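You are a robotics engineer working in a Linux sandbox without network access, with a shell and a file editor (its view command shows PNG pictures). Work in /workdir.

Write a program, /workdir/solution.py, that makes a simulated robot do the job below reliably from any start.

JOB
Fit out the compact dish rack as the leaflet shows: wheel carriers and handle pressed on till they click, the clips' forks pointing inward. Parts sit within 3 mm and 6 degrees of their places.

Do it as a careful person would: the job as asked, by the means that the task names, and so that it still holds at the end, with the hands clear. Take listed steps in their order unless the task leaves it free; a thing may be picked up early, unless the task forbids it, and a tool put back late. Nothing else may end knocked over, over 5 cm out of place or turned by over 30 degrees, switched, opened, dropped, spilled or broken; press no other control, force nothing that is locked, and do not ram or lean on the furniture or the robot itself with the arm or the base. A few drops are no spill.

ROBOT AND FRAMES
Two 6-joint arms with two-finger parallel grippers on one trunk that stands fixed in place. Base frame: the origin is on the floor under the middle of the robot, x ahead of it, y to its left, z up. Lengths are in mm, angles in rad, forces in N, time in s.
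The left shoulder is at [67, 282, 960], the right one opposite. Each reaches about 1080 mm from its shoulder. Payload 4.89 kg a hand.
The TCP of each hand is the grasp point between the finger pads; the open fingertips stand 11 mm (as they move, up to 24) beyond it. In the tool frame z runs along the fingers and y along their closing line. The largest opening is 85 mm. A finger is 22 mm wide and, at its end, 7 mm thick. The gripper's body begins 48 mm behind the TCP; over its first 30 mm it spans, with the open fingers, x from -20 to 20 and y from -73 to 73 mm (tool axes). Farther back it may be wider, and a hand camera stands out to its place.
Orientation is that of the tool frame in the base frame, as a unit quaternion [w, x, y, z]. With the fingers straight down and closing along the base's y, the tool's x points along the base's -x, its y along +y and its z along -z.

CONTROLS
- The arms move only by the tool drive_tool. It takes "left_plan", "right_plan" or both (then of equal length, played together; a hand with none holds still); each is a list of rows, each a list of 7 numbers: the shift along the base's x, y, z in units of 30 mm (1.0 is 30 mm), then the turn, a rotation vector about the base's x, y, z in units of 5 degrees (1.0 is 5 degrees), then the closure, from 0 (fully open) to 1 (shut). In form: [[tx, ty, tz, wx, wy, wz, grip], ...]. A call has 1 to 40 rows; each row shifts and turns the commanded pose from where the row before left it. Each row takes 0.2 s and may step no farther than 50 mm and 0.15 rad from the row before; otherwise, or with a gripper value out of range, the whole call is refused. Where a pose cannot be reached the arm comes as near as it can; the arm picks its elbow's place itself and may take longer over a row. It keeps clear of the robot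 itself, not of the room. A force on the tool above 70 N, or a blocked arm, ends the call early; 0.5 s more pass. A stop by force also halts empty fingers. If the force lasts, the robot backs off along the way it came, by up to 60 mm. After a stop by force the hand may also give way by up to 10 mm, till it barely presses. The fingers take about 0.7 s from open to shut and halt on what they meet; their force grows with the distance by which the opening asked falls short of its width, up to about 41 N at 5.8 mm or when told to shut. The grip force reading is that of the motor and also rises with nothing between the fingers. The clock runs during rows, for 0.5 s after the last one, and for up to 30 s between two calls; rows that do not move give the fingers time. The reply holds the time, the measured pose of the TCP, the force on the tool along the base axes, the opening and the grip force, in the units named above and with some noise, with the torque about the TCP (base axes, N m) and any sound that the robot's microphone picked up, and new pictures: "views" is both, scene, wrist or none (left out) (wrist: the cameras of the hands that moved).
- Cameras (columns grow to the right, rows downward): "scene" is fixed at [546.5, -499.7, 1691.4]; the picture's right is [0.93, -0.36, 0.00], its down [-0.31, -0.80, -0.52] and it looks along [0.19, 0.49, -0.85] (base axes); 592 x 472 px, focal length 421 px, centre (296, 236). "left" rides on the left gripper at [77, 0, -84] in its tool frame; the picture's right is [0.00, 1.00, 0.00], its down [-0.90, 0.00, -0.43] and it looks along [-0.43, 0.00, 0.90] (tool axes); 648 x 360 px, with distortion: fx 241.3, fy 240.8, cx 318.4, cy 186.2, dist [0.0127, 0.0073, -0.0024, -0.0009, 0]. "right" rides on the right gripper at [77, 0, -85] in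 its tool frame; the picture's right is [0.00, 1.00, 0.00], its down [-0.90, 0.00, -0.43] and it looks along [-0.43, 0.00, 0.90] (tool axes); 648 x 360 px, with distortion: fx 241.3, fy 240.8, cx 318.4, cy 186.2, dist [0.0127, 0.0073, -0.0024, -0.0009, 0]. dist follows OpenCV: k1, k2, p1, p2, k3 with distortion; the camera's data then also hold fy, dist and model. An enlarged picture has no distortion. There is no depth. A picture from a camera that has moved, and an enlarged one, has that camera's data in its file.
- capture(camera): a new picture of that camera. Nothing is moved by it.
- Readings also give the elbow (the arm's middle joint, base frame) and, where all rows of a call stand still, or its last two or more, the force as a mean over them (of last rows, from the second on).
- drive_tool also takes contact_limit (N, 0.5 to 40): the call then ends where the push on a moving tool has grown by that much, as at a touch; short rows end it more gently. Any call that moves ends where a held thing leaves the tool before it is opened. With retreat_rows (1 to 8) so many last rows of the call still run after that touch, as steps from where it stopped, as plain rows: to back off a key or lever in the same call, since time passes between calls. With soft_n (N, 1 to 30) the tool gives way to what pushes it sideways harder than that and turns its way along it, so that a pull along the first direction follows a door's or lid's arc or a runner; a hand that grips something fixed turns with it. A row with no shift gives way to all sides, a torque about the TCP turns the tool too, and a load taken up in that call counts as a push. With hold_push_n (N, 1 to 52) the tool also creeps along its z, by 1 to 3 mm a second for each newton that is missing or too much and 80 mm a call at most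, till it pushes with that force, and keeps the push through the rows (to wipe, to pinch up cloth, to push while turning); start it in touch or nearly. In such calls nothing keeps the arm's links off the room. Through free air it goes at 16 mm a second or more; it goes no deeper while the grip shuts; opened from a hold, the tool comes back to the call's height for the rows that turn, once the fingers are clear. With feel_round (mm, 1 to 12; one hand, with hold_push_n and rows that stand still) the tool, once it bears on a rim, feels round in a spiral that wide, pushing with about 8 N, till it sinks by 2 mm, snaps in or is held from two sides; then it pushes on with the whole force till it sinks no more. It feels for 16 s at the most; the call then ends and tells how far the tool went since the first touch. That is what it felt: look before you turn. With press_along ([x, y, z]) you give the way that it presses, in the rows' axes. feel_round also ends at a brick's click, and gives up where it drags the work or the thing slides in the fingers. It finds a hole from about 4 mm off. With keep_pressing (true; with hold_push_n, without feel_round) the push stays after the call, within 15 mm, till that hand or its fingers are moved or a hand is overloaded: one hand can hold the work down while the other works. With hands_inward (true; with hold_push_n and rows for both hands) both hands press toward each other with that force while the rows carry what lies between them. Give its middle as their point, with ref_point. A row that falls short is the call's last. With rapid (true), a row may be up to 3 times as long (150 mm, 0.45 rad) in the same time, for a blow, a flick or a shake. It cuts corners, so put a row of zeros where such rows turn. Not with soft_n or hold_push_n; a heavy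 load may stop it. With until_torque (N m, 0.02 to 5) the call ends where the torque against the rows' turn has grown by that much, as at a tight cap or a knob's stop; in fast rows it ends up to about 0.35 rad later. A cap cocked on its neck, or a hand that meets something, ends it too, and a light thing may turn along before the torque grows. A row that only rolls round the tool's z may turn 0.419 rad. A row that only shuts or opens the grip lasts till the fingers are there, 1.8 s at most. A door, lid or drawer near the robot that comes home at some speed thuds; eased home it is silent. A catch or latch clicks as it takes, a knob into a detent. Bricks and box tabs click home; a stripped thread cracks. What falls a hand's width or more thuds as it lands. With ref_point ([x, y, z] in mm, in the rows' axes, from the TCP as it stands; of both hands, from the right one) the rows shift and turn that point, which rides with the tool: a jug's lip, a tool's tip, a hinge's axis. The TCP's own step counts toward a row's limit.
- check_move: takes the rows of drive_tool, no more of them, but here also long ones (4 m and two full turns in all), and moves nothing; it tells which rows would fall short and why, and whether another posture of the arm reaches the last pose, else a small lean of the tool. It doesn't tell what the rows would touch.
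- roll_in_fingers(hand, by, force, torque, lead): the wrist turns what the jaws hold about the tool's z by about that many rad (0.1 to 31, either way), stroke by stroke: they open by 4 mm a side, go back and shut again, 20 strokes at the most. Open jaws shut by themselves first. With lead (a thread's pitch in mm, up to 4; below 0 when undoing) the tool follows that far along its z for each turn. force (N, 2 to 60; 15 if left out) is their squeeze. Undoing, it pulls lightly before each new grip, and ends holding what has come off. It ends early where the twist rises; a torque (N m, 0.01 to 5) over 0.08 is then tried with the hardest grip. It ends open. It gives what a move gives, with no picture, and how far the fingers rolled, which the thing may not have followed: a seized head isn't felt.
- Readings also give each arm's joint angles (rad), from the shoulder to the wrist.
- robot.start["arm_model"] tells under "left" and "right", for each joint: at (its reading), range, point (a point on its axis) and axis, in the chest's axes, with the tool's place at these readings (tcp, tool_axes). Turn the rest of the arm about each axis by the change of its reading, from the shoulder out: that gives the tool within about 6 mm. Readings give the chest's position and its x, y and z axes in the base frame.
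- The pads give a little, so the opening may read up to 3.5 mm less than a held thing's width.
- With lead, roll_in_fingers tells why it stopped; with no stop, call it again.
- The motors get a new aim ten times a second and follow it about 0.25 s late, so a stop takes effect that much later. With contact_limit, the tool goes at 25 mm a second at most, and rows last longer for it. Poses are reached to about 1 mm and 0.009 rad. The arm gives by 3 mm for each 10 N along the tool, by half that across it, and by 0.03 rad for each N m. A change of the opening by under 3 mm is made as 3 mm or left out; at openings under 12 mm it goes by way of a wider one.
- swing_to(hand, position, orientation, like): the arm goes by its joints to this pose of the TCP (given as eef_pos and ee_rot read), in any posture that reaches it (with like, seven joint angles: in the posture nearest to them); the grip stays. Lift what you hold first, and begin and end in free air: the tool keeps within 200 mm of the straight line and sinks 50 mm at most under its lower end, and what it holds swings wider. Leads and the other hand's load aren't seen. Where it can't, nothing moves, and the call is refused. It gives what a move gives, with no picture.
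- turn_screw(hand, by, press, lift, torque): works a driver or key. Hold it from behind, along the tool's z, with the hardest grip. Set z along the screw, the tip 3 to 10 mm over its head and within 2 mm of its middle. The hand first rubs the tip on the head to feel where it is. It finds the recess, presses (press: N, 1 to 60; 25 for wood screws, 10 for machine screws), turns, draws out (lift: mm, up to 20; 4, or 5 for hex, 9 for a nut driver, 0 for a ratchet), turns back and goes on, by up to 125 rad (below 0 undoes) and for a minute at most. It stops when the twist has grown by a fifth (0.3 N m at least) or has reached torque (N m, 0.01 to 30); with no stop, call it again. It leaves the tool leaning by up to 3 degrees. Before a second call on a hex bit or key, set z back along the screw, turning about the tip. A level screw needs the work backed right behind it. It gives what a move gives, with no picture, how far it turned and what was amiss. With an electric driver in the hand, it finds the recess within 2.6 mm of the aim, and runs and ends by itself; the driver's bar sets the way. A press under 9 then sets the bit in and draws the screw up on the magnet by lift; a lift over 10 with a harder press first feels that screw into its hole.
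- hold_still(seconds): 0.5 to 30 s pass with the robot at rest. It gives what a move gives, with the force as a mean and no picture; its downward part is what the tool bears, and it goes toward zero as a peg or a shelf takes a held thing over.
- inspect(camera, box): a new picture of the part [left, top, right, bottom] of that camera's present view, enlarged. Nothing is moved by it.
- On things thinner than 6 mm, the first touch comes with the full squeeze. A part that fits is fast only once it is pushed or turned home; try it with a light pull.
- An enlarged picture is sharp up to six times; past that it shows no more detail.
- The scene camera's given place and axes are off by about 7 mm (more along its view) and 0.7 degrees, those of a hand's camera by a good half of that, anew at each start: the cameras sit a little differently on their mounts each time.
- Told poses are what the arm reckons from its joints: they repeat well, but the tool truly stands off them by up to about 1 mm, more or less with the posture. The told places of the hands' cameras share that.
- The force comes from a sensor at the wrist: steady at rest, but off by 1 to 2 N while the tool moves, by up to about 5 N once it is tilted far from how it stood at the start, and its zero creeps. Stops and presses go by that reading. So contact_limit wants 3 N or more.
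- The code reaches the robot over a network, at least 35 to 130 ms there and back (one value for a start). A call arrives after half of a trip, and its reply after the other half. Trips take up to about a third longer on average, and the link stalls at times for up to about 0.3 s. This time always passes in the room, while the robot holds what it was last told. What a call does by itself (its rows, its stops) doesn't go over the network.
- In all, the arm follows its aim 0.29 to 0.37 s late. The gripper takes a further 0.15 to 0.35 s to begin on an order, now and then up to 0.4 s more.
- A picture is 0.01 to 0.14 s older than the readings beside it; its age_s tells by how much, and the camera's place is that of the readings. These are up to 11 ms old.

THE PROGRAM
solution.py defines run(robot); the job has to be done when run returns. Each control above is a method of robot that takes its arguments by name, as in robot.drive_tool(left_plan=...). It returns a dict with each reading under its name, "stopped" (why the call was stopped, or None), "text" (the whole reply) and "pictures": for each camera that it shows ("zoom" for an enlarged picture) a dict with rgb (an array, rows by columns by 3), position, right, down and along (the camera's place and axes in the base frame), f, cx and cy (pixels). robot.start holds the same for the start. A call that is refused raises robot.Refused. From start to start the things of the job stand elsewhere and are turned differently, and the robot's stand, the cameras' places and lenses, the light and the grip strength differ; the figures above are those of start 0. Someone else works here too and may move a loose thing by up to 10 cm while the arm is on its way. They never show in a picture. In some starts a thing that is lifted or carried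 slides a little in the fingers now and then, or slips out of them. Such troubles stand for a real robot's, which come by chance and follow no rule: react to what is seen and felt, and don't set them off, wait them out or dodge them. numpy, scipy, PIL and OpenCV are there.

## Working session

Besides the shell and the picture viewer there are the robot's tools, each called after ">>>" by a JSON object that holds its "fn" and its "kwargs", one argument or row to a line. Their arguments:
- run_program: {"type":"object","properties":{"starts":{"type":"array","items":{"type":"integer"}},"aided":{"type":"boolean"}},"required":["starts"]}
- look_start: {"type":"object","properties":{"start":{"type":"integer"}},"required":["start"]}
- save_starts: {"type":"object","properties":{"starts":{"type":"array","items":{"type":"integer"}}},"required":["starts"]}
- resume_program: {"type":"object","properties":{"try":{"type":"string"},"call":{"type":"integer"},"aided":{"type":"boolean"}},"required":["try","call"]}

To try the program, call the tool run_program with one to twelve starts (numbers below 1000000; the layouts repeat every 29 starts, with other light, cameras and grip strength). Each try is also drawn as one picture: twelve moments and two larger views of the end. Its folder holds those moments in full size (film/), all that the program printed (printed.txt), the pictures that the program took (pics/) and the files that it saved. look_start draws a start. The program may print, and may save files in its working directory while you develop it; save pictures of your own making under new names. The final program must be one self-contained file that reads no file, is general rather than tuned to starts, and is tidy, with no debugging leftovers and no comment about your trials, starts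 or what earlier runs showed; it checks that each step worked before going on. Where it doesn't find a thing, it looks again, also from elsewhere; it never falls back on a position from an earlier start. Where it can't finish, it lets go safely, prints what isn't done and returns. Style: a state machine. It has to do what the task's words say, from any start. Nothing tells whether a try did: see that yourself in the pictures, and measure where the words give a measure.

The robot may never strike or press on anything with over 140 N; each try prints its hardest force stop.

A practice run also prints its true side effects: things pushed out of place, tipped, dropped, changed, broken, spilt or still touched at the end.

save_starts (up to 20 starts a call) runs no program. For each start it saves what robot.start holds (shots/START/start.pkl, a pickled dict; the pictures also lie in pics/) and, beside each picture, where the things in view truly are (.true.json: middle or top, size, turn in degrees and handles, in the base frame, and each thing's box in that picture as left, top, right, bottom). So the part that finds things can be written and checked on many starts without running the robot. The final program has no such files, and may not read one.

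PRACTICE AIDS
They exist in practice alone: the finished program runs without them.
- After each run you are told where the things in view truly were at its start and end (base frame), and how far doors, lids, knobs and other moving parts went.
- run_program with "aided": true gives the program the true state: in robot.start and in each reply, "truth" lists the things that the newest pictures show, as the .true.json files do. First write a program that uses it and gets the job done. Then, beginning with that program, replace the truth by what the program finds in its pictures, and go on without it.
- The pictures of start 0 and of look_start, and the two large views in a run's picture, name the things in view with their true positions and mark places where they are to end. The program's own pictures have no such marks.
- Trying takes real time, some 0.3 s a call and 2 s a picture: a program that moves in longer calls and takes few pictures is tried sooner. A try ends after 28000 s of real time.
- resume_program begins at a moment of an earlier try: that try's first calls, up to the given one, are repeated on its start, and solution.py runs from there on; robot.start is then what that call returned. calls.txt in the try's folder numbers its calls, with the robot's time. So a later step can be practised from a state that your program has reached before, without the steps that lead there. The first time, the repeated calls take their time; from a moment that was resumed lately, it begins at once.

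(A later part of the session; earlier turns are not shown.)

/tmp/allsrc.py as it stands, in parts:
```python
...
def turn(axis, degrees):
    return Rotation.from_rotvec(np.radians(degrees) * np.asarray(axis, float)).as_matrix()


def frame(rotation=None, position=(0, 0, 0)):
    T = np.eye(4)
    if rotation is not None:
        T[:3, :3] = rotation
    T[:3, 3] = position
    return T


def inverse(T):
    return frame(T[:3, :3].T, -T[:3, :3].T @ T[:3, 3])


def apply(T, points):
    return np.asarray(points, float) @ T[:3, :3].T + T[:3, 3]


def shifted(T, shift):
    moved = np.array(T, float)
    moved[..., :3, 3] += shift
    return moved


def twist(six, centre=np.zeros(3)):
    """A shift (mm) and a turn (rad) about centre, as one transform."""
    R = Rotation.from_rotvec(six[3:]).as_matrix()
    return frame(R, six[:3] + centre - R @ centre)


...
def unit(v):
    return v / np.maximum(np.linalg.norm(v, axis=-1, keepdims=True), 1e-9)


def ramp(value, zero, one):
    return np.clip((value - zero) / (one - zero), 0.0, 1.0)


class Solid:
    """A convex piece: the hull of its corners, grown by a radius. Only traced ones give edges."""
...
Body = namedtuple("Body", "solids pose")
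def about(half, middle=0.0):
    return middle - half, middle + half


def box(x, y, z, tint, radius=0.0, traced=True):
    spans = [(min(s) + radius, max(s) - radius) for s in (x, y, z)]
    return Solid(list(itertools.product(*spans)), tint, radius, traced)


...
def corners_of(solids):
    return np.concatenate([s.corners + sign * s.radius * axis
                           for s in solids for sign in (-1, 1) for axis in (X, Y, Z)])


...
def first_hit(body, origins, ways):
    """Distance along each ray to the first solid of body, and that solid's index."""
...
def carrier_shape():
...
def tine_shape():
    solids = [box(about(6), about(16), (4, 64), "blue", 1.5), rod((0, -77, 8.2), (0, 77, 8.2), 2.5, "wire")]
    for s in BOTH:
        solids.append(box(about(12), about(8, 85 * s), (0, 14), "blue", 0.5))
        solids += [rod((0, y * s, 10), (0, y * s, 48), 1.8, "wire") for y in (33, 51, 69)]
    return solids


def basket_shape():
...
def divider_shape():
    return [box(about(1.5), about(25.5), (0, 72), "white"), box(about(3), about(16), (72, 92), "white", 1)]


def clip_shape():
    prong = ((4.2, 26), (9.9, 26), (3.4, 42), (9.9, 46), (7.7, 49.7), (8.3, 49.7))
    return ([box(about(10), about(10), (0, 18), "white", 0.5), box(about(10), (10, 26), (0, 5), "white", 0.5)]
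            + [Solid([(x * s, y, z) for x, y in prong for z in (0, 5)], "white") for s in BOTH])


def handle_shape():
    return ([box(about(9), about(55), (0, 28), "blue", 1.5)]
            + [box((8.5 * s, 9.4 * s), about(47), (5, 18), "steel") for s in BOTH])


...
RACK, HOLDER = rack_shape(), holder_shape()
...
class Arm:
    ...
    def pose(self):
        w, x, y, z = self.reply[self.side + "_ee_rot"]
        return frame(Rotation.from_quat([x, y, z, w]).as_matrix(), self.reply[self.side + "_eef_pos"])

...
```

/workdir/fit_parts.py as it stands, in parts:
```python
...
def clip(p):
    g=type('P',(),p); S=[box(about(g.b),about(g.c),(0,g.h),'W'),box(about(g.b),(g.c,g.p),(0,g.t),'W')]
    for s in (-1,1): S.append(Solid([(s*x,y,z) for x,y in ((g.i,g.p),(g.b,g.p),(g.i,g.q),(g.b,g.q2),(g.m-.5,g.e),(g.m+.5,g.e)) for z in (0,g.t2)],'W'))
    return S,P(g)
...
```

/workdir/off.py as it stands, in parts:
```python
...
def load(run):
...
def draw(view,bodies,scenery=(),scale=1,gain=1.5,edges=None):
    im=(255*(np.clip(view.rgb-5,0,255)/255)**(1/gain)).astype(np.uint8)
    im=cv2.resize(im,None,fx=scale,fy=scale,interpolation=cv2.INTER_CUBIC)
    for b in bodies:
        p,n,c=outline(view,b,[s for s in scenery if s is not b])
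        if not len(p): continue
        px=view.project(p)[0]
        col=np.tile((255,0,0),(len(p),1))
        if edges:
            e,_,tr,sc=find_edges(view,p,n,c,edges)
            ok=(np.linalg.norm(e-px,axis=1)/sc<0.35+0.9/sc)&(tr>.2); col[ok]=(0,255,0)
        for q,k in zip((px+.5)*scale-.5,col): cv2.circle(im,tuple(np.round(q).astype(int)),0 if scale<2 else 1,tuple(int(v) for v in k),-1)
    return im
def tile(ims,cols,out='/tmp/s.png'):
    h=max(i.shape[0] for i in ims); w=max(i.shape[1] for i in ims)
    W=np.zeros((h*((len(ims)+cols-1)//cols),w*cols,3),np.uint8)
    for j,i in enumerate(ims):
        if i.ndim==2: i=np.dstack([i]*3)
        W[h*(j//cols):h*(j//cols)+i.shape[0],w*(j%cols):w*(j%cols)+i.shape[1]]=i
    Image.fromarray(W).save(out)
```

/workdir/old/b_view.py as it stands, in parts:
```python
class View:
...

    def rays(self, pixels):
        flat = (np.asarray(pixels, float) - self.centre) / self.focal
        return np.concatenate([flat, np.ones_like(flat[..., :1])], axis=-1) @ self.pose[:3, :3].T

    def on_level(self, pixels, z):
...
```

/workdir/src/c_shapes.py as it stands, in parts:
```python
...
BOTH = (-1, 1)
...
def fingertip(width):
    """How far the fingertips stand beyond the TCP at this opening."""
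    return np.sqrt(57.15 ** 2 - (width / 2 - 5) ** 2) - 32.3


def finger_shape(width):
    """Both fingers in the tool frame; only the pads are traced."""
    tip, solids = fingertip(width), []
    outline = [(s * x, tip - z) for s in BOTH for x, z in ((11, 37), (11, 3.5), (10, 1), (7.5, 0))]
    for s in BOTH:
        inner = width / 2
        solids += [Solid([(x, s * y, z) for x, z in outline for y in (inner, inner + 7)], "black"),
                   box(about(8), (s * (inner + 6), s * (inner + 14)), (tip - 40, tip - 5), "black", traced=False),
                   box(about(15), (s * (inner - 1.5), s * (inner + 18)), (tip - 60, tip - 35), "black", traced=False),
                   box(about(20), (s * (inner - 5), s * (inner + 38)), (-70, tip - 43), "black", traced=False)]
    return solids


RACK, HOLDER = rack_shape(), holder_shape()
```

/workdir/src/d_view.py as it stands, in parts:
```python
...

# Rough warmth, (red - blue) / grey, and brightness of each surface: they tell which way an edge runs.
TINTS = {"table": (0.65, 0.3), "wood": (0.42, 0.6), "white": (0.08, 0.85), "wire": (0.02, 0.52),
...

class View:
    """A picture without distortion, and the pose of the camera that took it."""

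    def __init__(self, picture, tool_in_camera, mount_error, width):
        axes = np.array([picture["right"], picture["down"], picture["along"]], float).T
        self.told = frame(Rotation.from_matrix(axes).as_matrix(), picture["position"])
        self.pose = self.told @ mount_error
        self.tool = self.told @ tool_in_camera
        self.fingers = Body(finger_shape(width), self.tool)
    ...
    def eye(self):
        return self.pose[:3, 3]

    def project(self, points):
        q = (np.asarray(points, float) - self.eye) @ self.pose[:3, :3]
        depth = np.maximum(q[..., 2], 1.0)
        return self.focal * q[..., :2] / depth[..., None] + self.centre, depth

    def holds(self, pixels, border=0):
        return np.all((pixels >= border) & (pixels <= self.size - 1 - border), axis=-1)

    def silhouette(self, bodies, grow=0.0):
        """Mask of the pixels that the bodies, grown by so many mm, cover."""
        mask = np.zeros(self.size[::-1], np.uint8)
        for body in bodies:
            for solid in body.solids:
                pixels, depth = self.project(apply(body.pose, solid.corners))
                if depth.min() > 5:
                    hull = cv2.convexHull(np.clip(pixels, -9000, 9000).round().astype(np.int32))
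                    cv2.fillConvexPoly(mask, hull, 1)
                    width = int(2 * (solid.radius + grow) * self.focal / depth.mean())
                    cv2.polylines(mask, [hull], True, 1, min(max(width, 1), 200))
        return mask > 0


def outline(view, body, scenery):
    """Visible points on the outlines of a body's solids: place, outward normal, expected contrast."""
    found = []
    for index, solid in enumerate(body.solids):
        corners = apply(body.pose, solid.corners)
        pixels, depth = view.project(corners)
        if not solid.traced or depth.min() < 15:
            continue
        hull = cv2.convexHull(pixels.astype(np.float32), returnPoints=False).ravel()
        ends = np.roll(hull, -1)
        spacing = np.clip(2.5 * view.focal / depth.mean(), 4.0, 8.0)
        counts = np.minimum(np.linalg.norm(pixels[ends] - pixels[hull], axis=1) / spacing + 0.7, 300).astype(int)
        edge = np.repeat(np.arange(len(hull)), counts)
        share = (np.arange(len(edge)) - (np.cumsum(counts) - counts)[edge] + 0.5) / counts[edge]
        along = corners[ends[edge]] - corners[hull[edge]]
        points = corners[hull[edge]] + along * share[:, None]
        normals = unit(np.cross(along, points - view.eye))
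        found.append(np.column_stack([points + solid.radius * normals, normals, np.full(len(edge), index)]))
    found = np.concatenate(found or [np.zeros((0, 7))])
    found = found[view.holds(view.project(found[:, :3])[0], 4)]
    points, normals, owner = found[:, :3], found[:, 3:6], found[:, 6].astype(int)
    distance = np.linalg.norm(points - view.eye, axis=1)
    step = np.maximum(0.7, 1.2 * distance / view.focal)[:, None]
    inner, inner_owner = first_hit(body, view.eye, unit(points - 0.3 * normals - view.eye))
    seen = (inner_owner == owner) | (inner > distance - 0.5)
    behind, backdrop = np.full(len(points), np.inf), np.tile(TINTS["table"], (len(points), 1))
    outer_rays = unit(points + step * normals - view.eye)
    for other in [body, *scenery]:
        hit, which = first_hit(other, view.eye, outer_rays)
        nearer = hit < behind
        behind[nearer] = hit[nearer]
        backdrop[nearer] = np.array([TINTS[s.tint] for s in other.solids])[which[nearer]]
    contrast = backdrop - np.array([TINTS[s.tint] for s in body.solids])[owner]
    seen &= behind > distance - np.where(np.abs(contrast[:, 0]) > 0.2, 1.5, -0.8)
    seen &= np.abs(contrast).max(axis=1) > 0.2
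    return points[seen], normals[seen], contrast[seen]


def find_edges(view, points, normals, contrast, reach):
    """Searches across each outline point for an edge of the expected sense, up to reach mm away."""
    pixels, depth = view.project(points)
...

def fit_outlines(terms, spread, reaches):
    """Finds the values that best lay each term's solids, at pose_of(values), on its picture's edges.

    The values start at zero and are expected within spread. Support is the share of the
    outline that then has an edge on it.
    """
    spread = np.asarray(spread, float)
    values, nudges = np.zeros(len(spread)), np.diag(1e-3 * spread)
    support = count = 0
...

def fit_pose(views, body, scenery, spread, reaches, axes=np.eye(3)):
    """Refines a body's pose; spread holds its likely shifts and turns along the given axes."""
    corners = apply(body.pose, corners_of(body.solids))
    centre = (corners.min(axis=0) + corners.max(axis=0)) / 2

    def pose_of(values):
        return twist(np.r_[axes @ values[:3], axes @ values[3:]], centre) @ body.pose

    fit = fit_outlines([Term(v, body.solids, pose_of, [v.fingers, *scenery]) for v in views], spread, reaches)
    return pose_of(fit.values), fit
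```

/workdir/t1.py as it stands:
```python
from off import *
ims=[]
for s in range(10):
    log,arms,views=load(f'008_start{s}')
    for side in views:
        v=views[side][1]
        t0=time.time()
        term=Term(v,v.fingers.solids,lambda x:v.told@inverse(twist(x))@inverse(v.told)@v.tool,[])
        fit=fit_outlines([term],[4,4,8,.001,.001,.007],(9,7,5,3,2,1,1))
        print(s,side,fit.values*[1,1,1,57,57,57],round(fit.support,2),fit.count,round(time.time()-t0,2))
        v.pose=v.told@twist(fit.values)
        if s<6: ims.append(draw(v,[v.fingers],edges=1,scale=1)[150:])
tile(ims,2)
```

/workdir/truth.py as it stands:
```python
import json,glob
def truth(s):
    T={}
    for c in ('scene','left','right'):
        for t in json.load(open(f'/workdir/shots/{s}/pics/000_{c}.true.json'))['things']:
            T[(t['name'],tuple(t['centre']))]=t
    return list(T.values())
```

View /tmp/s.png

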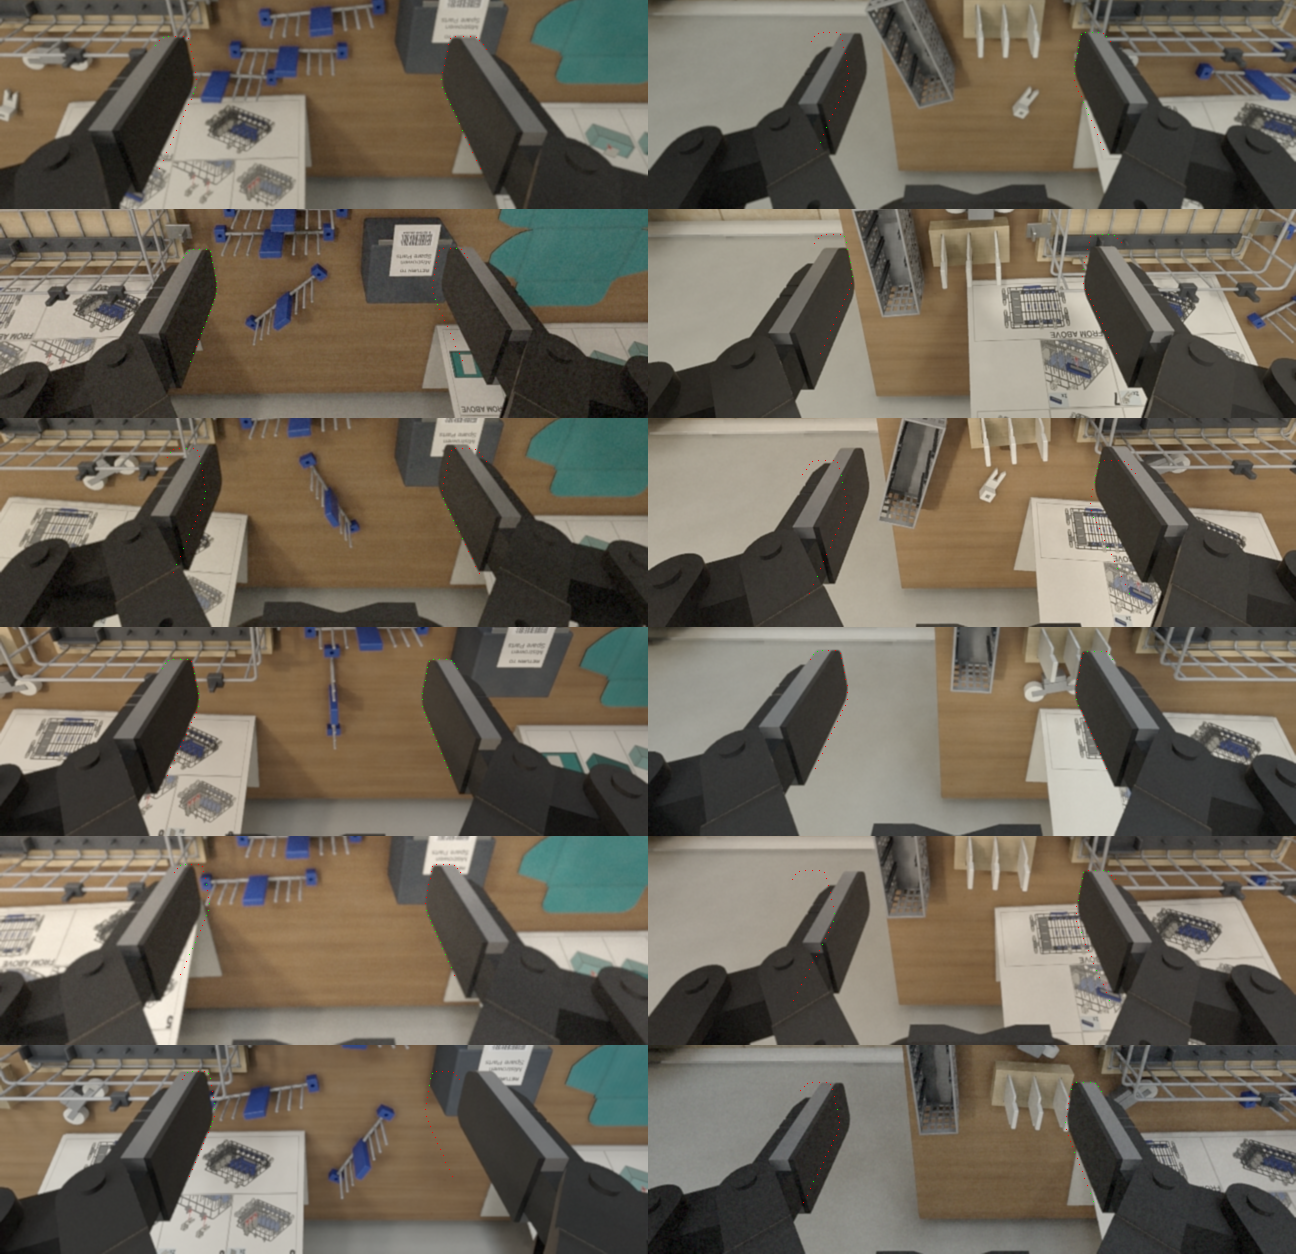

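```bash
cd /workdir && python3 - <<'EOF'
s=open('src/d_view.py').read()
i=s.index('def outline('); j=s.index('def fit_pose(')
new='''def outline(view, body, scenery):
    """Visible points on the outlines of a body's solids: place, outward normal, expected contrast."""
    found = [np.zeros((0, 7))]
    for index, solid in enumerate(body.solids):
        corners = apply(body.pose, solid.corners)
        pixels, depth = view.project(corners)
        if not solid.traced or depth.min() < 15:
            continue
        hull = cv2.convexHull(pixels.astype(np.float32), returnPoints=False).ravel()
        ends = np.roll(hull, -1)
        spacing = np.clip(2.5 * view.focal / depth.mean(), 4.0, 8.0)
        marks = np.r_[0, np.cumsum(np.linalg.norm(pixels[ends] - pixels[hull], axis=1))]
        stations = np.arange(spacing / 2, marks[-1], max(spacing, marks[-1] / 600))
        edge = np.searchsorted(marks, stations) - 1
        along = corners[ends[edge]] - corners[hull[edge]]
        points = corners[hull[edge]] + along * ((stations - marks[edge]) / np.diff(marks)[edge])[:, None]
        normals = unit(np.cross(along, points - view.eye))
        found.append(np.column_stack([points + solid.radius * normals, normals, np.full(len(edge), index)]))
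    found = np.concatenate(found)
    found = found[view.holds(view.project(found[:, :3])[0], 4)]
    points, normals, owner = found[:, :3], found[:, 3:6], found[:, 6].astype(int)
    distance = np.linalg.norm(points - view.eye, axis=1)
    step = np.maximum(0.7, 1.2 * distance / view.focal)[:, None]
    inner, inner_owner = first_hit(body, view.eye, unit(points - 0.3 * normals - view.eye))
    seen = (inner_owner == owner) | (inner > distance - 0.5)
    behind, backdrop = np.full(len(points), np.inf), np.tile(TINTS["table"], (len(points), 1))
    outer_rays = unit(points + step * normals - view.eye)
    for other in [body, *scenery]:
        hit, which = first_hit(other, view.eye, outer_rays)
        nearer = hit < behind
        behind[nearer] = hit[nearer]
        backdrop[nearer] = np.array([TINTS[s.tint] for s in other.solids])[which[nearer]]
    contrast = backdrop - np.array([TINTS[s.tint] for s in body.solids])[owner]
    contrast *= np.abs(contrast) > (0.2, 0.6)
    seen &= contrast.any(axis=1) & (behind > distance - 2.5)
    return points[seen], normals[seen], contrast[seen]


def edge_strengths(view, points, normals, contrast, span):
    """Edges of the expected sense across each outline point, pixel by pixel up to span either way."""
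    pixels = view.project(points)[0]
    across = unit(view.project(points + 0.1 * normals)[0] - pixels)
    line = pixels[:, None] + np.arange(-span - 2, span + 3)[:, None] * across[:, None]
    sideways = (across[:, ::-1] * (1, -1))[:, None]
    rgb = np.mean([view.colours(line + offset * sideways) for offset in (-1.5, 0, 1.5)], axis=0)
    warmth, light = warmth_of(rgb), light_of(rgb)
    warmer = (warmth[:, 4:] - warmth[:, :-4]) * np.sign(contrast[:, :1]) / np.sqrt(np.abs(contrast[:, :1]) + 1e-6)
    lighter = (light[:, 4:] - light[:, :-4]) * np.sign(contrast[:, 1:])
    agrees = np.maximum(ramp(warmer, 0.02, 0.2), ramp(lighter, 0.05, 0.45) * (warmer > -0.1))
    slope = np.linalg.norm(rgb[:, 3:-1] - rgb[:, 1:-3], axis=2)
    peak = np.zeros(slope.shape, bool)
    peak[:, 1:-1] = (slope[:, 1:-1] >= slope[:, 2:]) & (slope[:, 1:-1] > slope[:, :-2])
    before, after = np.roll(slope, 1, axis=1), np.roll(slope, -1, axis=1)
    places = np.arange(-span, span + 1) + np.clip((before - after) / np.minimum(2 * (before - 2 * slope + after), -1e-6), -0.5, 0.5)
    sharpness = slope / rgb[:, 2:-2].mean(axis=2)
    return across, places, peak * agrees * ramp(sharpness, 0.03, 0.12) * (0.6 + 0.4 * slope / slope.max(axis=1, keepdims=True).clip(1e-6))


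def best_guess(strengths, slopes):
    """Searches widely for the values whose shifts of the outline meet the most edges."""
    random, (count, size) = np.random.default_rng(0), slopes.shape
    span = strengths.shape[1] // 2
    guesses = np.zeros((1, size))
    for scatter in (1.2, 0.4, 0.13):
        blur = max(1.0, 0.22 * scatter * np.linalg.norm(slopes, axis=1).mean())
        bell = np.exp(-0.5 * ((np.arange(2 * span + 1)[:, None] - np.arange(2 * span + 1)) / blur) ** 2)
        near = np.minimum(strengths @ bell, 1.0)
        guesses = np.concatenate([guesses, guesses[np.arange(1500) % len(guesses)] + scatter * random.normal(size=(1500, size))])
        at = np.clip(np.rint(guesses @ slopes.T).astype(int) + span, 0, 2 * span)
        merit = near[np.arange(count), at].mean(axis=1) - 0.004 * (guesses ** 2).sum(axis=1)
        guesses = guesses[np.argsort(-merit)[:30]]
    return guesses[0]


Term = namedtuple("Term", "view solids pose_of scenery")
Fit = namedtuple("Fit", "values support count")


def fit_outlines(terms, spread, search=0.0):
    """Finds the values that best lay each term's solids, at pose_of(values), on its picture's edges.

    The values are expected within spread of zero; the outline may start up to search mm off.
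    Support is the share of the outline that has an edge on it in the end.
    """
    spread = np.asarray(spread, float)
    values, nudges = np.zeros(len(spread)), np.diag(1e-3 * spread)
    for reach in ([search] if search else []) + [3.0, 1.5]:
        traces = []
        for view, solids, pose_of, scenery in terms:
            points, normals, contrast = outline(view, Body(solids, pose_of(values)), scenery)
            if len(points):
                traces.append((view, pose_of, points, normals, contrast, view.focal / view.project(points)[1]))
        if not traces:
            return Fit(values, 0.0, 0)
        scale = np.concatenate([trace[-1] for trace in traces])
        span = int(np.clip(reach * np.quantile(scale, 0.8) + 3, 4, 110))
        rows = []
        for view, pose_of, points, normals, contrast, _ in traces:
            across, places, strengths = edge_strengths(view, points, normals, contrast, span)
            local = apply(inverse(pose_of(values)), points)
            moved = np.array([view.project(apply(pose_of(values + nudge), local))[0] for nudge in [0, *nudges]])
            rows.append((places, strengths, 1e3 * ((moved[1:] - moved[0]) * across).sum(axis=2).T))
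        places, strengths, slopes = map(np.concatenate, zip(*rows))
        step = best_guess(strengths, slopes) if reach == search else np.zeros(len(spread))
        noise, index = 0.7 + 0.25 * scale, np.arange(len(scale))
        for slack in (2.5, 1.7, 1.2, 1.0) if reach > 2 else (1.2, 1.0, 1.0):
            merit = strengths / (1 + ((places - (slopes @ step)[:, None]) / (slack * noise)[:, None]) ** 2) ** 2
            best = merit.argmax(axis=1)
            weight = merit[index, best] / noise ** 2 / 4
            normal = slopes.T @ (slopes * weight[:, None]) + np.eye(len(spread))
            step = np.linalg.solve(normal, slopes.T @ (weight * places[index, best]) - values / spread)
        values = values + step * spread
    on_edge = np.abs(places[index, best] - slopes @ step) < 1.3 * noise
    return Fit(values, float(np.mean(on_edge * ramp(strengths[index, best], 0.05, 0.3))), len(scale))


'''
s=s[:i]+new+s[j:]
s=s.replace("scenery, spread, reaches, axes","scenery, spread, search=0.0, axes").replace("spread, reaches)","spread, search)")
i=s.index('# Rough warmth'); j=s.index('class View')
s=s[:i]+'''# Rough warmth and lightness of each surface: they tell which way an edge runs.
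TINTS = {"table": (0.65, 0.0), "wood": (0.42, 0.7), "white": (0.08, 1.05), "wire": (0.02, 0.55),
         "steel": (0.05, 0.4), "grey": (0.0, 0.25), "dark": (0.0, -0.55), "black": (0.05, -1.6),
         "blue": (-1.2, -0.4)}


def warmth_of(rgb):
    return (rgb[..., 0] - rgb[..., 2]) / rgb.mean(axis=-1)


def light_of(rgb):
    return np.log(rgb.mean(axis=-1))


'''+s[j:]
s=s.replace('''    def silhouette(''','''    def colours(self, pixels):
        return cv2.remap(self.rgb, pixels.astype(np.float32), None, cv2.INTER_LINEAR, borderMode=cv2.BORDER_REPLICATE)

    def silhouette(''')
open('src/d_view.py','w').write(s)
s=open('src/c_shapes.py').read()
i=s.index('def finger_shape'); j=s.index('RACK, HOLDER')
s=s[:i]+'''def finger_shape(width):
    """Both fingers in the tool frame. Each pad has a light strip on the side that faces the camera."""
    tip, solids = fingertip(width), []
    profile = [(s * x, tip - z) for s in BOTH for x, z in ((11, 37), (11, 3.5), (10, 1), (7.5, 0))]
    for s in BOTH:
        def across(near, far):
            return s * (width / 2 + near), s * (width / 2 + far)

        solids += [Solid([(x, y, z) for x, z in profile for y in across(0, 7)], "black"),
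                   box((11, 11.05), across(0, 7), (tip - 37, tip - 2.5), "grey"),
                   box(about(8), across(6, 14), (tip - 40, tip - 5), "black", traced=False),
                   box(about(8), across(-1.5, 18), (tip - 60, tip - 38), "black", traced=False),
                   box(about(15), across(3, 38), (-70, tip - 43), "black", traced=False)]
    return solids


'''+s[j:]
open('src/c_shapes.py','w').write(s)
s=open('off.py').read()
i=s.index("            e,_,tr,sc"); j=s.index("        for q,k in zip")
s=s[:i]+'''            _,pl,st=edge_strengths(view,p,n,c,8); sc=view.focal/view.project(p)[1]
            ok=((np.abs(pl)<1.3*(.7+.25*sc)[:,None])&(st>.15)).any(1); col[ok]=(0,255,0)
'''+s[j:]
open('off.py','w').write(s)
EOF
sed -i 's/,(9,7,5,3,2,1,1))/,16)/; s/if s<6/if s<4/; s/scale=1)\[150:\]/scale=1.5)[225:460,90:900]/' t1.py; python3 t1.py
```

```text
0 left [ 0.34  1.78 11.51  0.   -0.   -0.07] 0.57 120 0.02
0 right [-2.39  0.03 -8.81  0.   -0.   -0.01] 0.51 99 0.01
1 left [-5.29 -1.73 -0.24  0.   -0.    0.26] 0.69 104 0.01
1 right [-0.82 -1.14  1.58  0.    0.    0.16] 0.52 108 0.01
2 left [-4.98  2.01 -4.33 -0.   -0.    0.01] 0.52 98 0.01
2 right [-5.63  2.64 -0.11 -0.   -0.    0.19] 0.54 105 0.01
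3 left [ 2.77  1.04 -0.14  0.    0.    0.  ] 0.73 103 0.01
3 right [ 1.04  3.56  1.11 -0.   -0.   -0.12] 0.62 104 0.01
4 left [ 0.58  1.22 -0.18  0.    0.    0.19] 0.6 103 0.01
4 right [-1.79 -1.69 -9.18  0.   -0.   -0.07] 0.48 99 0.01
5 left [-5.47  6.81 10.99 -0.   -0.    0.06] 0.59 116 0.01
5 right [ 1.94 -0.92 -4.54  0.    0.    0.02] 0.75 101 0.01
6 left [ 1.91  0.01 -0.89  0.    0.    0.01] 0.62 104 0.01
6 right [-0.    2.34  2.6  -0.   -0.   -0.15] 0.61 106 0.01
7 left [-4.24 -1.68 -6.47  0.   -0.   -0.  ] 0.63 101 0.01
7 right [-4.73 -0.83  4.54  0.   -0.   -0.05] 0.4 110 0.01
8 left [ 2.7   3.11  1.8  -0.    0.    0.06] 0.7 105 0.01
8 right [ 0.68  2.7  -2.04 -0.   -0.   -0.12] 0.66 102 0.01
9 left [-0.58  0.88 -2.14  0.   -0.    0.04] 0.64 102 0.01
9 right [ 3.63  1.7  -7.41 -0.    0.   -0.22] 0.59 98 0.01
```

View /tmp/s.png

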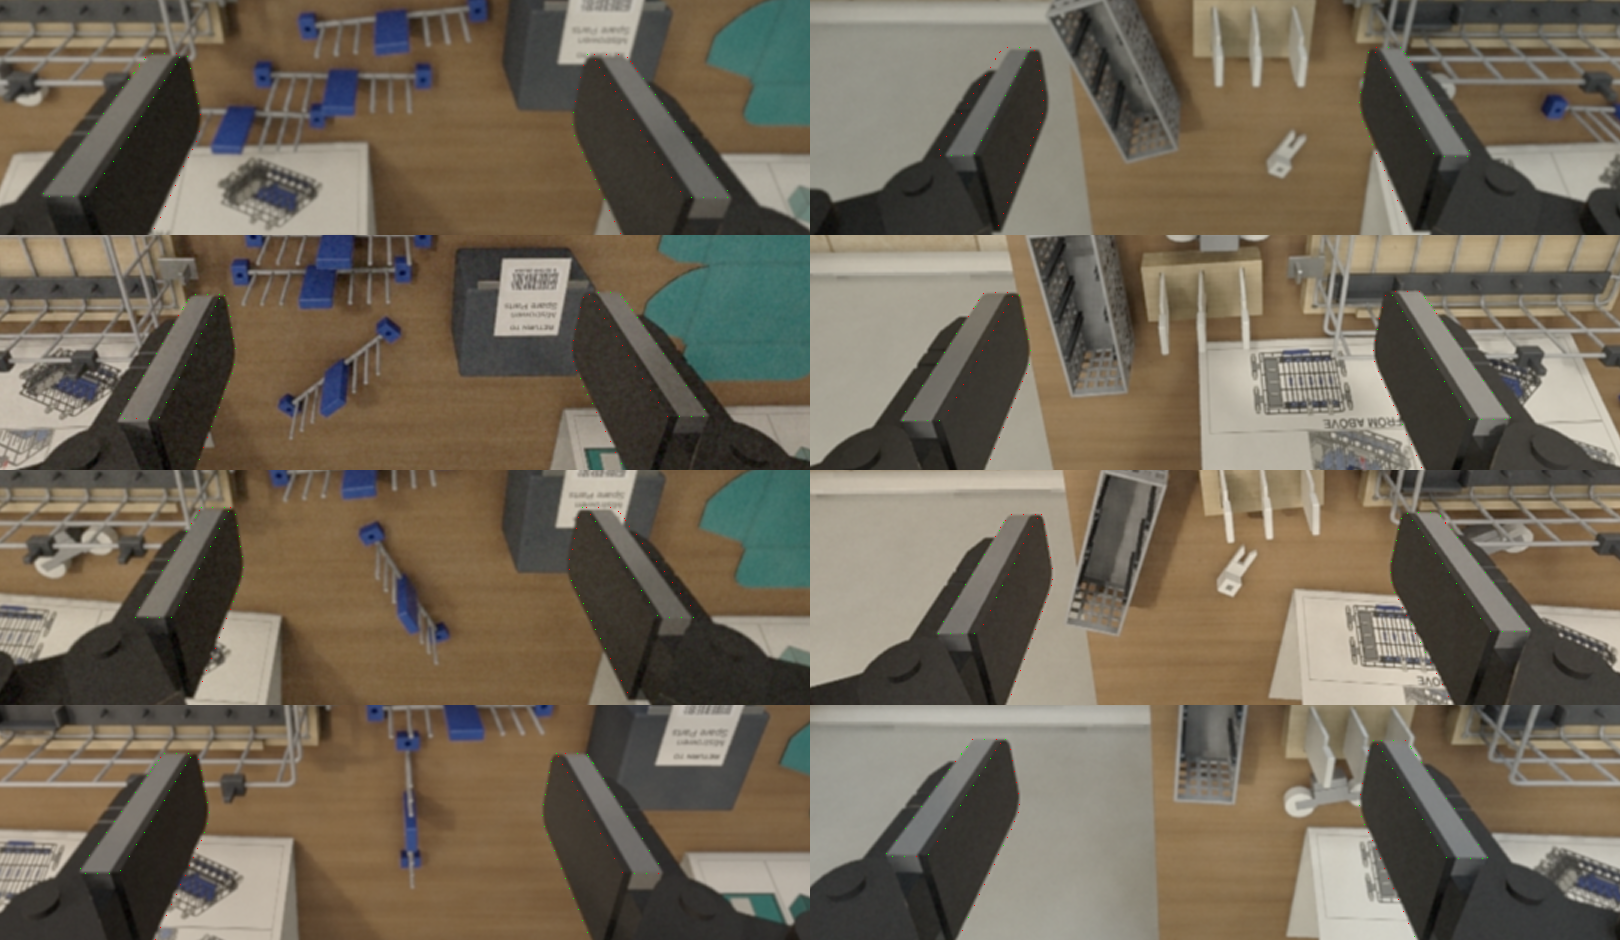

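```bash
cd /workdir && sed -i 's/ramp(lighter, 0.05, 0.45) \* (warmer > -0.1))/ramp(lighter, 0.05, 0.45))/' src/d_view.py && cat >> off.py <<'EOF'
KIND={'tine row':'tine','narrow cutlery basket':'basket','basket divider':'divider','stem glass clip':'clip','wheel carrier':'carrier','rack handle':'handle'}
SH={'tine':tine_shape(),'basket':basket_shape(),'divider':divider_shape(),'clip':clip_shape(),'carrier':carrier_shape(),'handle':handle_shape()}
def padcal(views):
    for side in views:
        v=views[side][1]
        fit=fit_outlines([Term(v,v.fingers.solids,lambda x:v.told@inverse(twist(x))@inverse(v.told)@v.tool,[])],[4,4,8,.001,.001,.007],16)
        for w in views[side]: w.pose=w.told@twist(fit.values)
def true_bodies(things):
    out=[]
    for t in things:
        k=KIND.get(t['name'])
        if not k: continue
        yaw=t['yaw']+{'handle':90,'clip':180,'divider':90}.get(k,0)
        R=turn(Z,yaw)@(turn(Y,90) if t['tilt']>45 else np.eye(3))
        c=corners_of(SH[k]); mid=(c.min(0)+c.max(0))/2
        out.append((k,t['tilt']>45,Body(SH[k],frame(R,np.array(t['centre'])-R@mid))))
    return out
EOF
cat > t2.py <<'EOF'
from off import *
import matplotlib; matplotlib.use('Agg'); import matplotlib.pyplot as plt
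fig,ax=plt.subplots(4,5,figsize=(16,12))
for s in range(10):
    log,arms,views=load(f'008_start{s}'); padcal(views)
    for v in [views['left'][2],views['right'][2],views['left'][3]]:
        rgb=v.rgb[::3,::3].reshape(-1,3); L=np.log(rgb)
        u=L[:,0]-L[:,2]; g=L[:,1]-(L[:,0]+L[:,2])/2; l=L.mean(1)
        ax[s//5*2,s%5].plot(u,l,',',alpha=.35); ax[s//5*2+1,s%5].plot(u,g,',',alpha=.35)
    ax[s//5*2,s%5].axis([-1.6,1.2,2.5,5.6]); ax[s//5*2+1,s%5].axis([-1.6,1.2,-.4,.5]); ax[s//5*2,s%5].grid(); ax[s//5*2+1,s%5].grid()
plt.tight_layout(); plt.savefig('/tmp/s.png',dpi=95)
EOF
python3 t2.py
```

```text
Traceback (most recent call last):
  File "/workdir/t2.py", line 2, in <module>
    import matplotlib; matplotlib.use('Agg'); import matplotlib.pyplot as plt
    ^^^^^^^^^^^^^^^^^
ModuleNotFoundError: No module named 'matplotlib'
```

```bash
cd /workdir && cat > t2.py <<'EOF'
from off import *
ims=[]
def h2(a,b,ra,rb):
    H=np.histogram2d(b,a,(110,150),(rb,ra))[0][::-1]
    im=np.dstack([(np.log1p(H)/np.log(3000)*255).clip(0,255).astype(np.uint8)]*3); im=cv2.resize(im,None,fx=2,fy=2,interpolation=0)
    for x in(-1,-.5,0,.5,1): im[:,int((x-ra[0])/(ra[1]-ra[0])*300),0]=160
    im[int((rb[1])/(rb[1]-rb[0])*220) if rb[0]<0 else 0,:,2]=200
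    return im
A=[];B=[]
for s in range(10):
    log,arms,views=load(f'008_start{s}')
    rgb=np.concatenate([v.rgb.reshape(-1,3) for v in [views['left'][2],views['left'][3]]]); L=np.log(rgb)
    u=L[:,0]-L[:,2]; g=L[:,1]-(L[:,0]+L[:,2])/2; l=L.mean(1)
    A.append(h2(u,l,(-1.8,1.2),(2.5,5.6))); B.append(h2(u,g,(-1.8,1.2),(-.4,.5)))
tile(A[:5]+B[:5]+A[5:]+B[5:],5)
EOF
python3 t2.py
```

```text
(no output)
```

View /tmp/s.png

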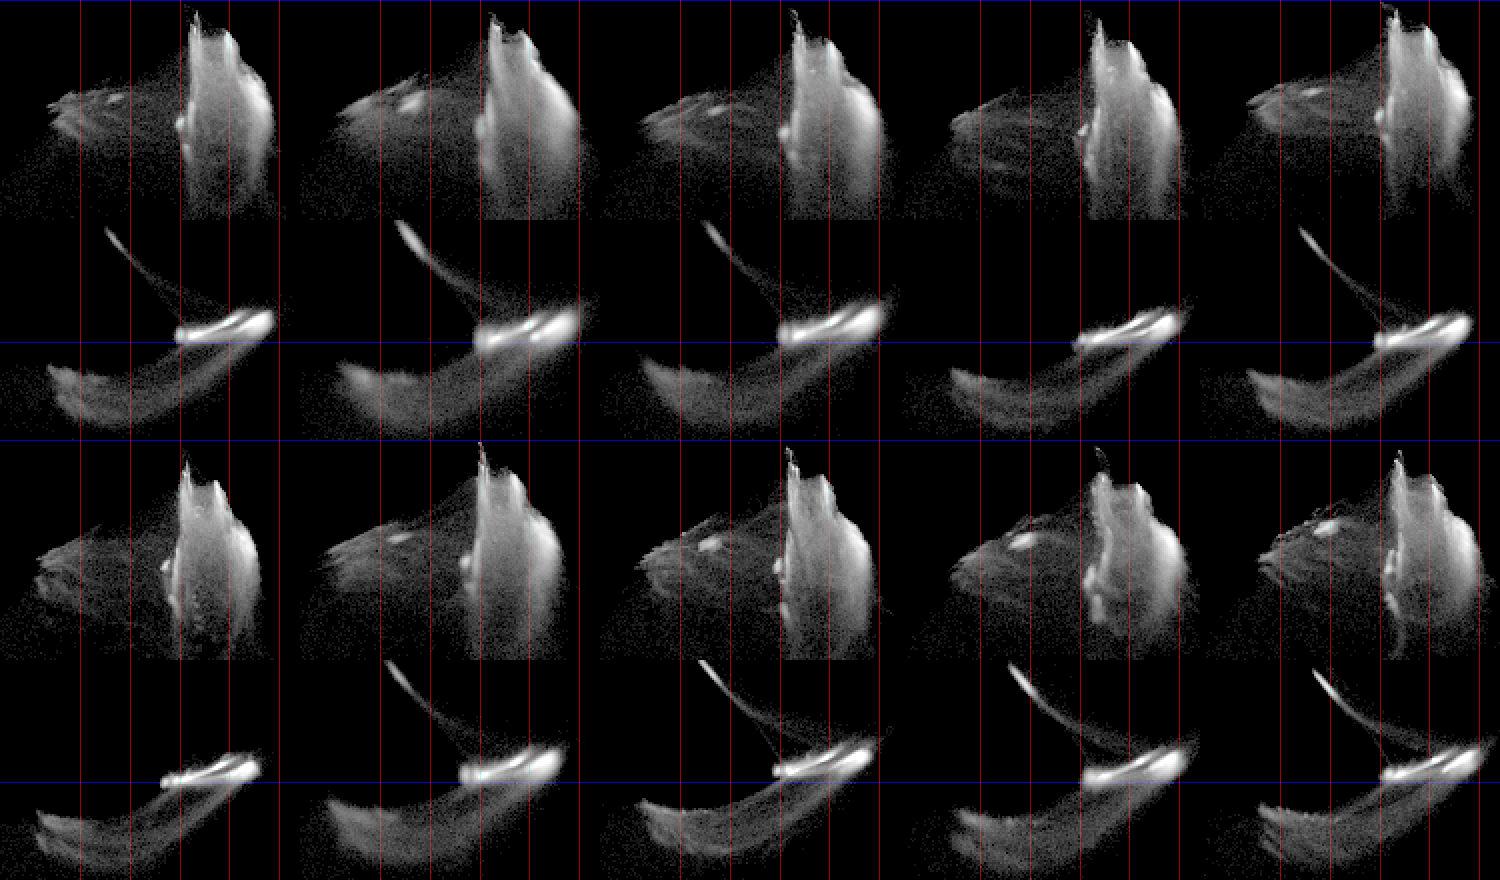

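```bash
cd /workdir && cat > src/e_find.py <<'EOF'


# ---------------------------------------------------------------- finding things on the table

CELL, CORNER, CELLS = 2.0, np.array([440.0, -800.0]), (420, 800)
PLACES = CORNER + CELL * np.moveaxis(np.indices(CELLS), 0, -1)


def cells_of(points):
    index = np.rint((points[..., :2] - CORNER) / CELL).astype(int)
    return np.clip(index[..., 0], 0, CELLS[0] - 1), np.clip(index[..., 1], 0, CELLS[1] - 1)


def disc(radius):
    reach = int(round(radius / CELL))
    return cv2.getStructuringElement(cv2.MORPH_ELLIPSE, (2 * reach + 1,) * 2)


def tint_masks(view):
    """How much each pixel looks like each kind of surface, judged against the table's colour."""
    red, green, blue = np.moveaxis(np.log(view.rgb), -1, 0)
    warm, leafy, light = red - blue, green - (red + blue) / 2, (red + green + blue) / 3
    brown = warm > max(0.5, np.quantile(warm, 0.97) - 0.22)
    warm = warm - (np.median(warm[brown]) if brown.mean() > 0.02 else 0.75)
    light = light - np.median(light[brown] if brown.mean() > 0.02 else light)
    plain = ramp(warm, -0.3, -0.45) * ramp(warm, -1.15, -0.95)
    bluish = ramp(warm, -0.9, -1.15) * ramp(leafy, 0.15, 0.05)
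    table = ramp(warm - 0.3 * np.maximum(light - 0.3, 0), -0.36, -0.22)
    masks = {"table": table, "blue": bluish, "steel": 1 - bluish, "wire": plain,
             "wood": ramp(warm, -0.52, -0.42) * ramp(warm, -0.08, -0.18) * ramp(light, 0.0, 0.3),
             "white": plain * ramp(light, 0.35, 0.7), "grey": plain * ramp(light, 1.05, 0.75),
             "dark": plain * ramp(light, 0.7, 0.3), "seen": np.ones_like(table)}
    clear = ~view.silhouette([view.fingers], 4.0)
    return {name: (mask * clear).astype(np.float32) for name, mask in masks.items()}


class Survey:
    """What a set of views shows on level planes above the table."""

    def __init__(self, views, table):
        self.views, self.table, self.layers = views, table, {}
        self.masks = [tint_masks(view) for view in views]
        bare = cv2.morphologyEx((self.open_at(0) > 0.5).astype(np.uint8), cv2.MORPH_OPEN, disc(14))
        self.top = np.zeros(CELLS, np.uint8)
        if bare.any():
            cv2.fillConvexPoly(self.top, cv2.convexHull(cv2.findNonZero(bare)), 1)

    def laid_out(self, images, height):
        for view, image in zip(self.views, images):
            plane = np.column_stack([CELL * Y, CELL * X, np.r_[CORNER, self.table + height] - view.eye])
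            lens = np.column_stack([view.focal * X, view.focal * Y, np.r_[view.centre, 1]])
            yield cv2.warpPerspective(image, lens @ view.pose[:3, :3].T @ plane, CELLS[::-1], flags=cv2.INTER_LINEAR | cv2.WARP_INVERSE_MAP)

    def shows(self, tint, height):
        """The share of the views that show this tint at each place of the plane."""
        key = tint, int(round(height / 3))
        if key not in self.layers:
            total = sum(self.laid_out([m[tint] for m in self.masks], 3 * key[1]))
            self.layers[key] = total if tint == "seen" else total / np.maximum(self.shows("seen", height), 0.5)
        return self.layers[key]

    def open_at(self, height):
        """Whether some view looks through each place of the plane onto the bare table."""
        key = "open", int(round(height / 3))
        if key not in self.layers:
            self.layers[key] = np.max(list(self.laid_out([m["table"] for m in self.masks], 3 * key[1])), axis=0)
        return self.layers[key]

    def candidates(self, solids, rest, count, yaws):
        """The likeliest poses of a shape that lies in this rest pose."""
        groups, ring, anchor = template(solids, rest)
        start = (self.shows(*anchor[:2]) > 0.45) & (self.top > 0)
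        start[1::2], start[:, 1::2] = False, False
        places = PLACES[start]
        merits = np.zeros((len(yaws), len(places)))
        for row, yaw in zip(merits, yaws):
            R = turn(Z, yaw)[:2, :2]
            alive, merit = np.arange(len(places)), np.ones(len(places))
            for tint, points in groups:
                merit *= np.mean([self.shows(tint, p[2])[cells_of(places[alive] + R @ p[:2])] for p in points], axis=0) ** (1 / len(groups))
                alive, merit = alive[merit > 0.45], merit[merit > 0.45]
            around = [cells_of(places[alive] + R @ p[:2]) for p in ring]
            row[alive] = merit * np.mean([np.maximum(self.open_at(0)[c], self.open_at(p[2])[c]) for p, c in zip(ring, around)], axis=0)
        found = []
        while len(found) < count and merits.size and merits.max() > 0.3:
            k, n = np.unravel_index(merits.argmax(), merits.shape)
            found.append((merits[k, n], frame(turn(Z, yaws[k]), np.r_[places[n], self.table]) @ shifted(rest, np.r_[-anchor[2], 0])))
            alike = np.abs((yaws - yaws[k] + 180) % 360 - 180) < 50
            merits[np.ix_(alike, np.linalg.norm(places - places[n], axis=1) < 25)] = 0
        return found

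    def likeness(self, body, scenery):
        """The share of a body's visible pixels that have its tints."""
        hits = total = 0.0
        for view, masks in zip(self.views, self.masks):
            rows, columns = np.nonzero(view.silhouette([body]) & (masks["seen"] > 0))
            stride = len(rows) // 400 + 1
            rows, columns = rows[::stride], columns[::stride]
            rays = view.rays(np.column_stack([columns, rows]))
            distance, which = first_hit(body, view.eye, rays)
            for other in scenery:
                which[first_hit(other, view.eye, rays)[0] < distance] = -1
            for index, solid in enumerate(body.solids):
                hits += masks[solid.tint][rows[which == index], columns[which == index]].sum()
            total += (which >= 0).sum()
        return hits / max(total, 1)


def spread_out(points, count):
    """So many of the points, as far from each other as may be."""
    chosen, distance = [0], np.full(len(points), np.inf)
    for _ in range(min(count, len(points)) - 1):
        distance = np.minimum(distance, np.linalg.norm(points - points[chosen[-1]], axis=1))
        chosen.append(distance.argmax())
    return points[chosen]


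def template(solids, rest):
    """Points on a resting shape's upper faces by tint, points just around it, and the anchor they start from."""
    corners = apply(rest, corners_of(solids))
    low, high = corners.min(axis=0) - 10, corners.max(axis=0) + 10
    pitch = max(1.0, (high - low).max() / 150)
    grid = np.stack(np.meshgrid(*[np.arange(low[k], high[k], pitch) for k in (0, 1)], [500.0], indexing="ij"), axis=-1)[:, :, 0]
    distance, which = first_hit(Body(solids, rest), grid.reshape(-1, 3), np.tile(-Z, (grid[..., 0].size, 1)))
    grid[..., 2] -= np.minimum(distance, 500).reshape(grid.shape[:2])
    tints = np.array([s.tint for s in solids] + ["table"])[which].reshape(grid.shape[:2])
    depths = {tint: ndimage.distance_transform_edt(tints == tint) * pitch for tint in sorted(set(tints.ravel()) - {"table", "wire"})}
    main = max(depths, key=lambda tint: depths[tint].max() - 99 * (tint == "steel"))
    anchor = grid.reshape(-1, 3)[depths[main].argmax()]
    offset = np.r_[anchor[:2], 0]
    groups = [(tint, spread_out(grid[depth >= min(3.0, depth.max())] - offset, 14)) for tint, depth in depths.items()]
    away, (rows, columns) = ndimage.distance_transform_edt(tints == "table", return_indices=True)
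    grid[..., 2] = grid[rows, columns, 2]
    return groups, spread_out(grid[np.abs(away * pitch - 6) <= pitch] - offset, 28), (main, anchor[2], anchor[:2])
EOF
python3 - <<'EOF'
s=open('/workdir/src/d_view.py').read()
s=s.replace('''    def holds(''','''    def rays(self, pixels):
        return unit(np.column_stack([(pixels - self.centre) / self.focal, np.ones(len(pixels))]) @ self.pose[:3, :3].T)

    def holds(''')
open('/workdir/src/d_view.py','w').write(s)
EOF
cat > t3.py <<'EOF'
from off import *
ims=[]
for s in (0,3,5,8):
    log,arms,views=load(f'008_start{s}'); padcal(views)
    t0=time.time()
    S=Survey([v for side in views for i,v in enumerate(views[side]) if i<4],740)
    im=np.dstack([S.shows('wood',20)+S.shows('white',20),S.open_at(0)*.6+S.top*.15+S.shows('white',20),S.shows('blue',20)+S.shows('wire',20)*.7])
    ims.append((im.clip(0,1)*255).astype(np.uint8)[::-1,::-1].copy())
    c=S.candidates(RACK,np.eye(4),3,np.arange(0,360,3.))
    print(s,time.time()-t0,[(round(m,2),T[:2,3].round(),round(np.degrees(np.arctan2(T[1,0],T[0,0])))) for m,T in c])
tile(ims,2)
EOF
python3 t3.py
```

```text
0 1.4536023139953613 [(np.float64(0.95), array([773.,  47.]), 180), (np.float64(0.93), array([775.,  45.]), 0), (np.float64(0.77), array([773.,  75.]), 180)]
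3 1.5509381294250488 [(np.float64(0.96), array([775., 141.]), 0), (np.float64(0.89), array([773., 143.]), 180), (np.float64(0.78), array([773., 171.]), 180)]
5 1.4289767742156982 [(np.float64(0.91), array([779.,  97.]), 0), (np.float64(0.9), array([773.,  95.]), 180), (np.float64(0.76), array([773., 127.]), 180)]
8 1.1692309379577637 [(np.float64(0.88), array([773., -57.]), 180), (np.float64(0.83), array([775., -55.]), 0), (np.float64(0.77), array([773., -85.]), 180)]
```

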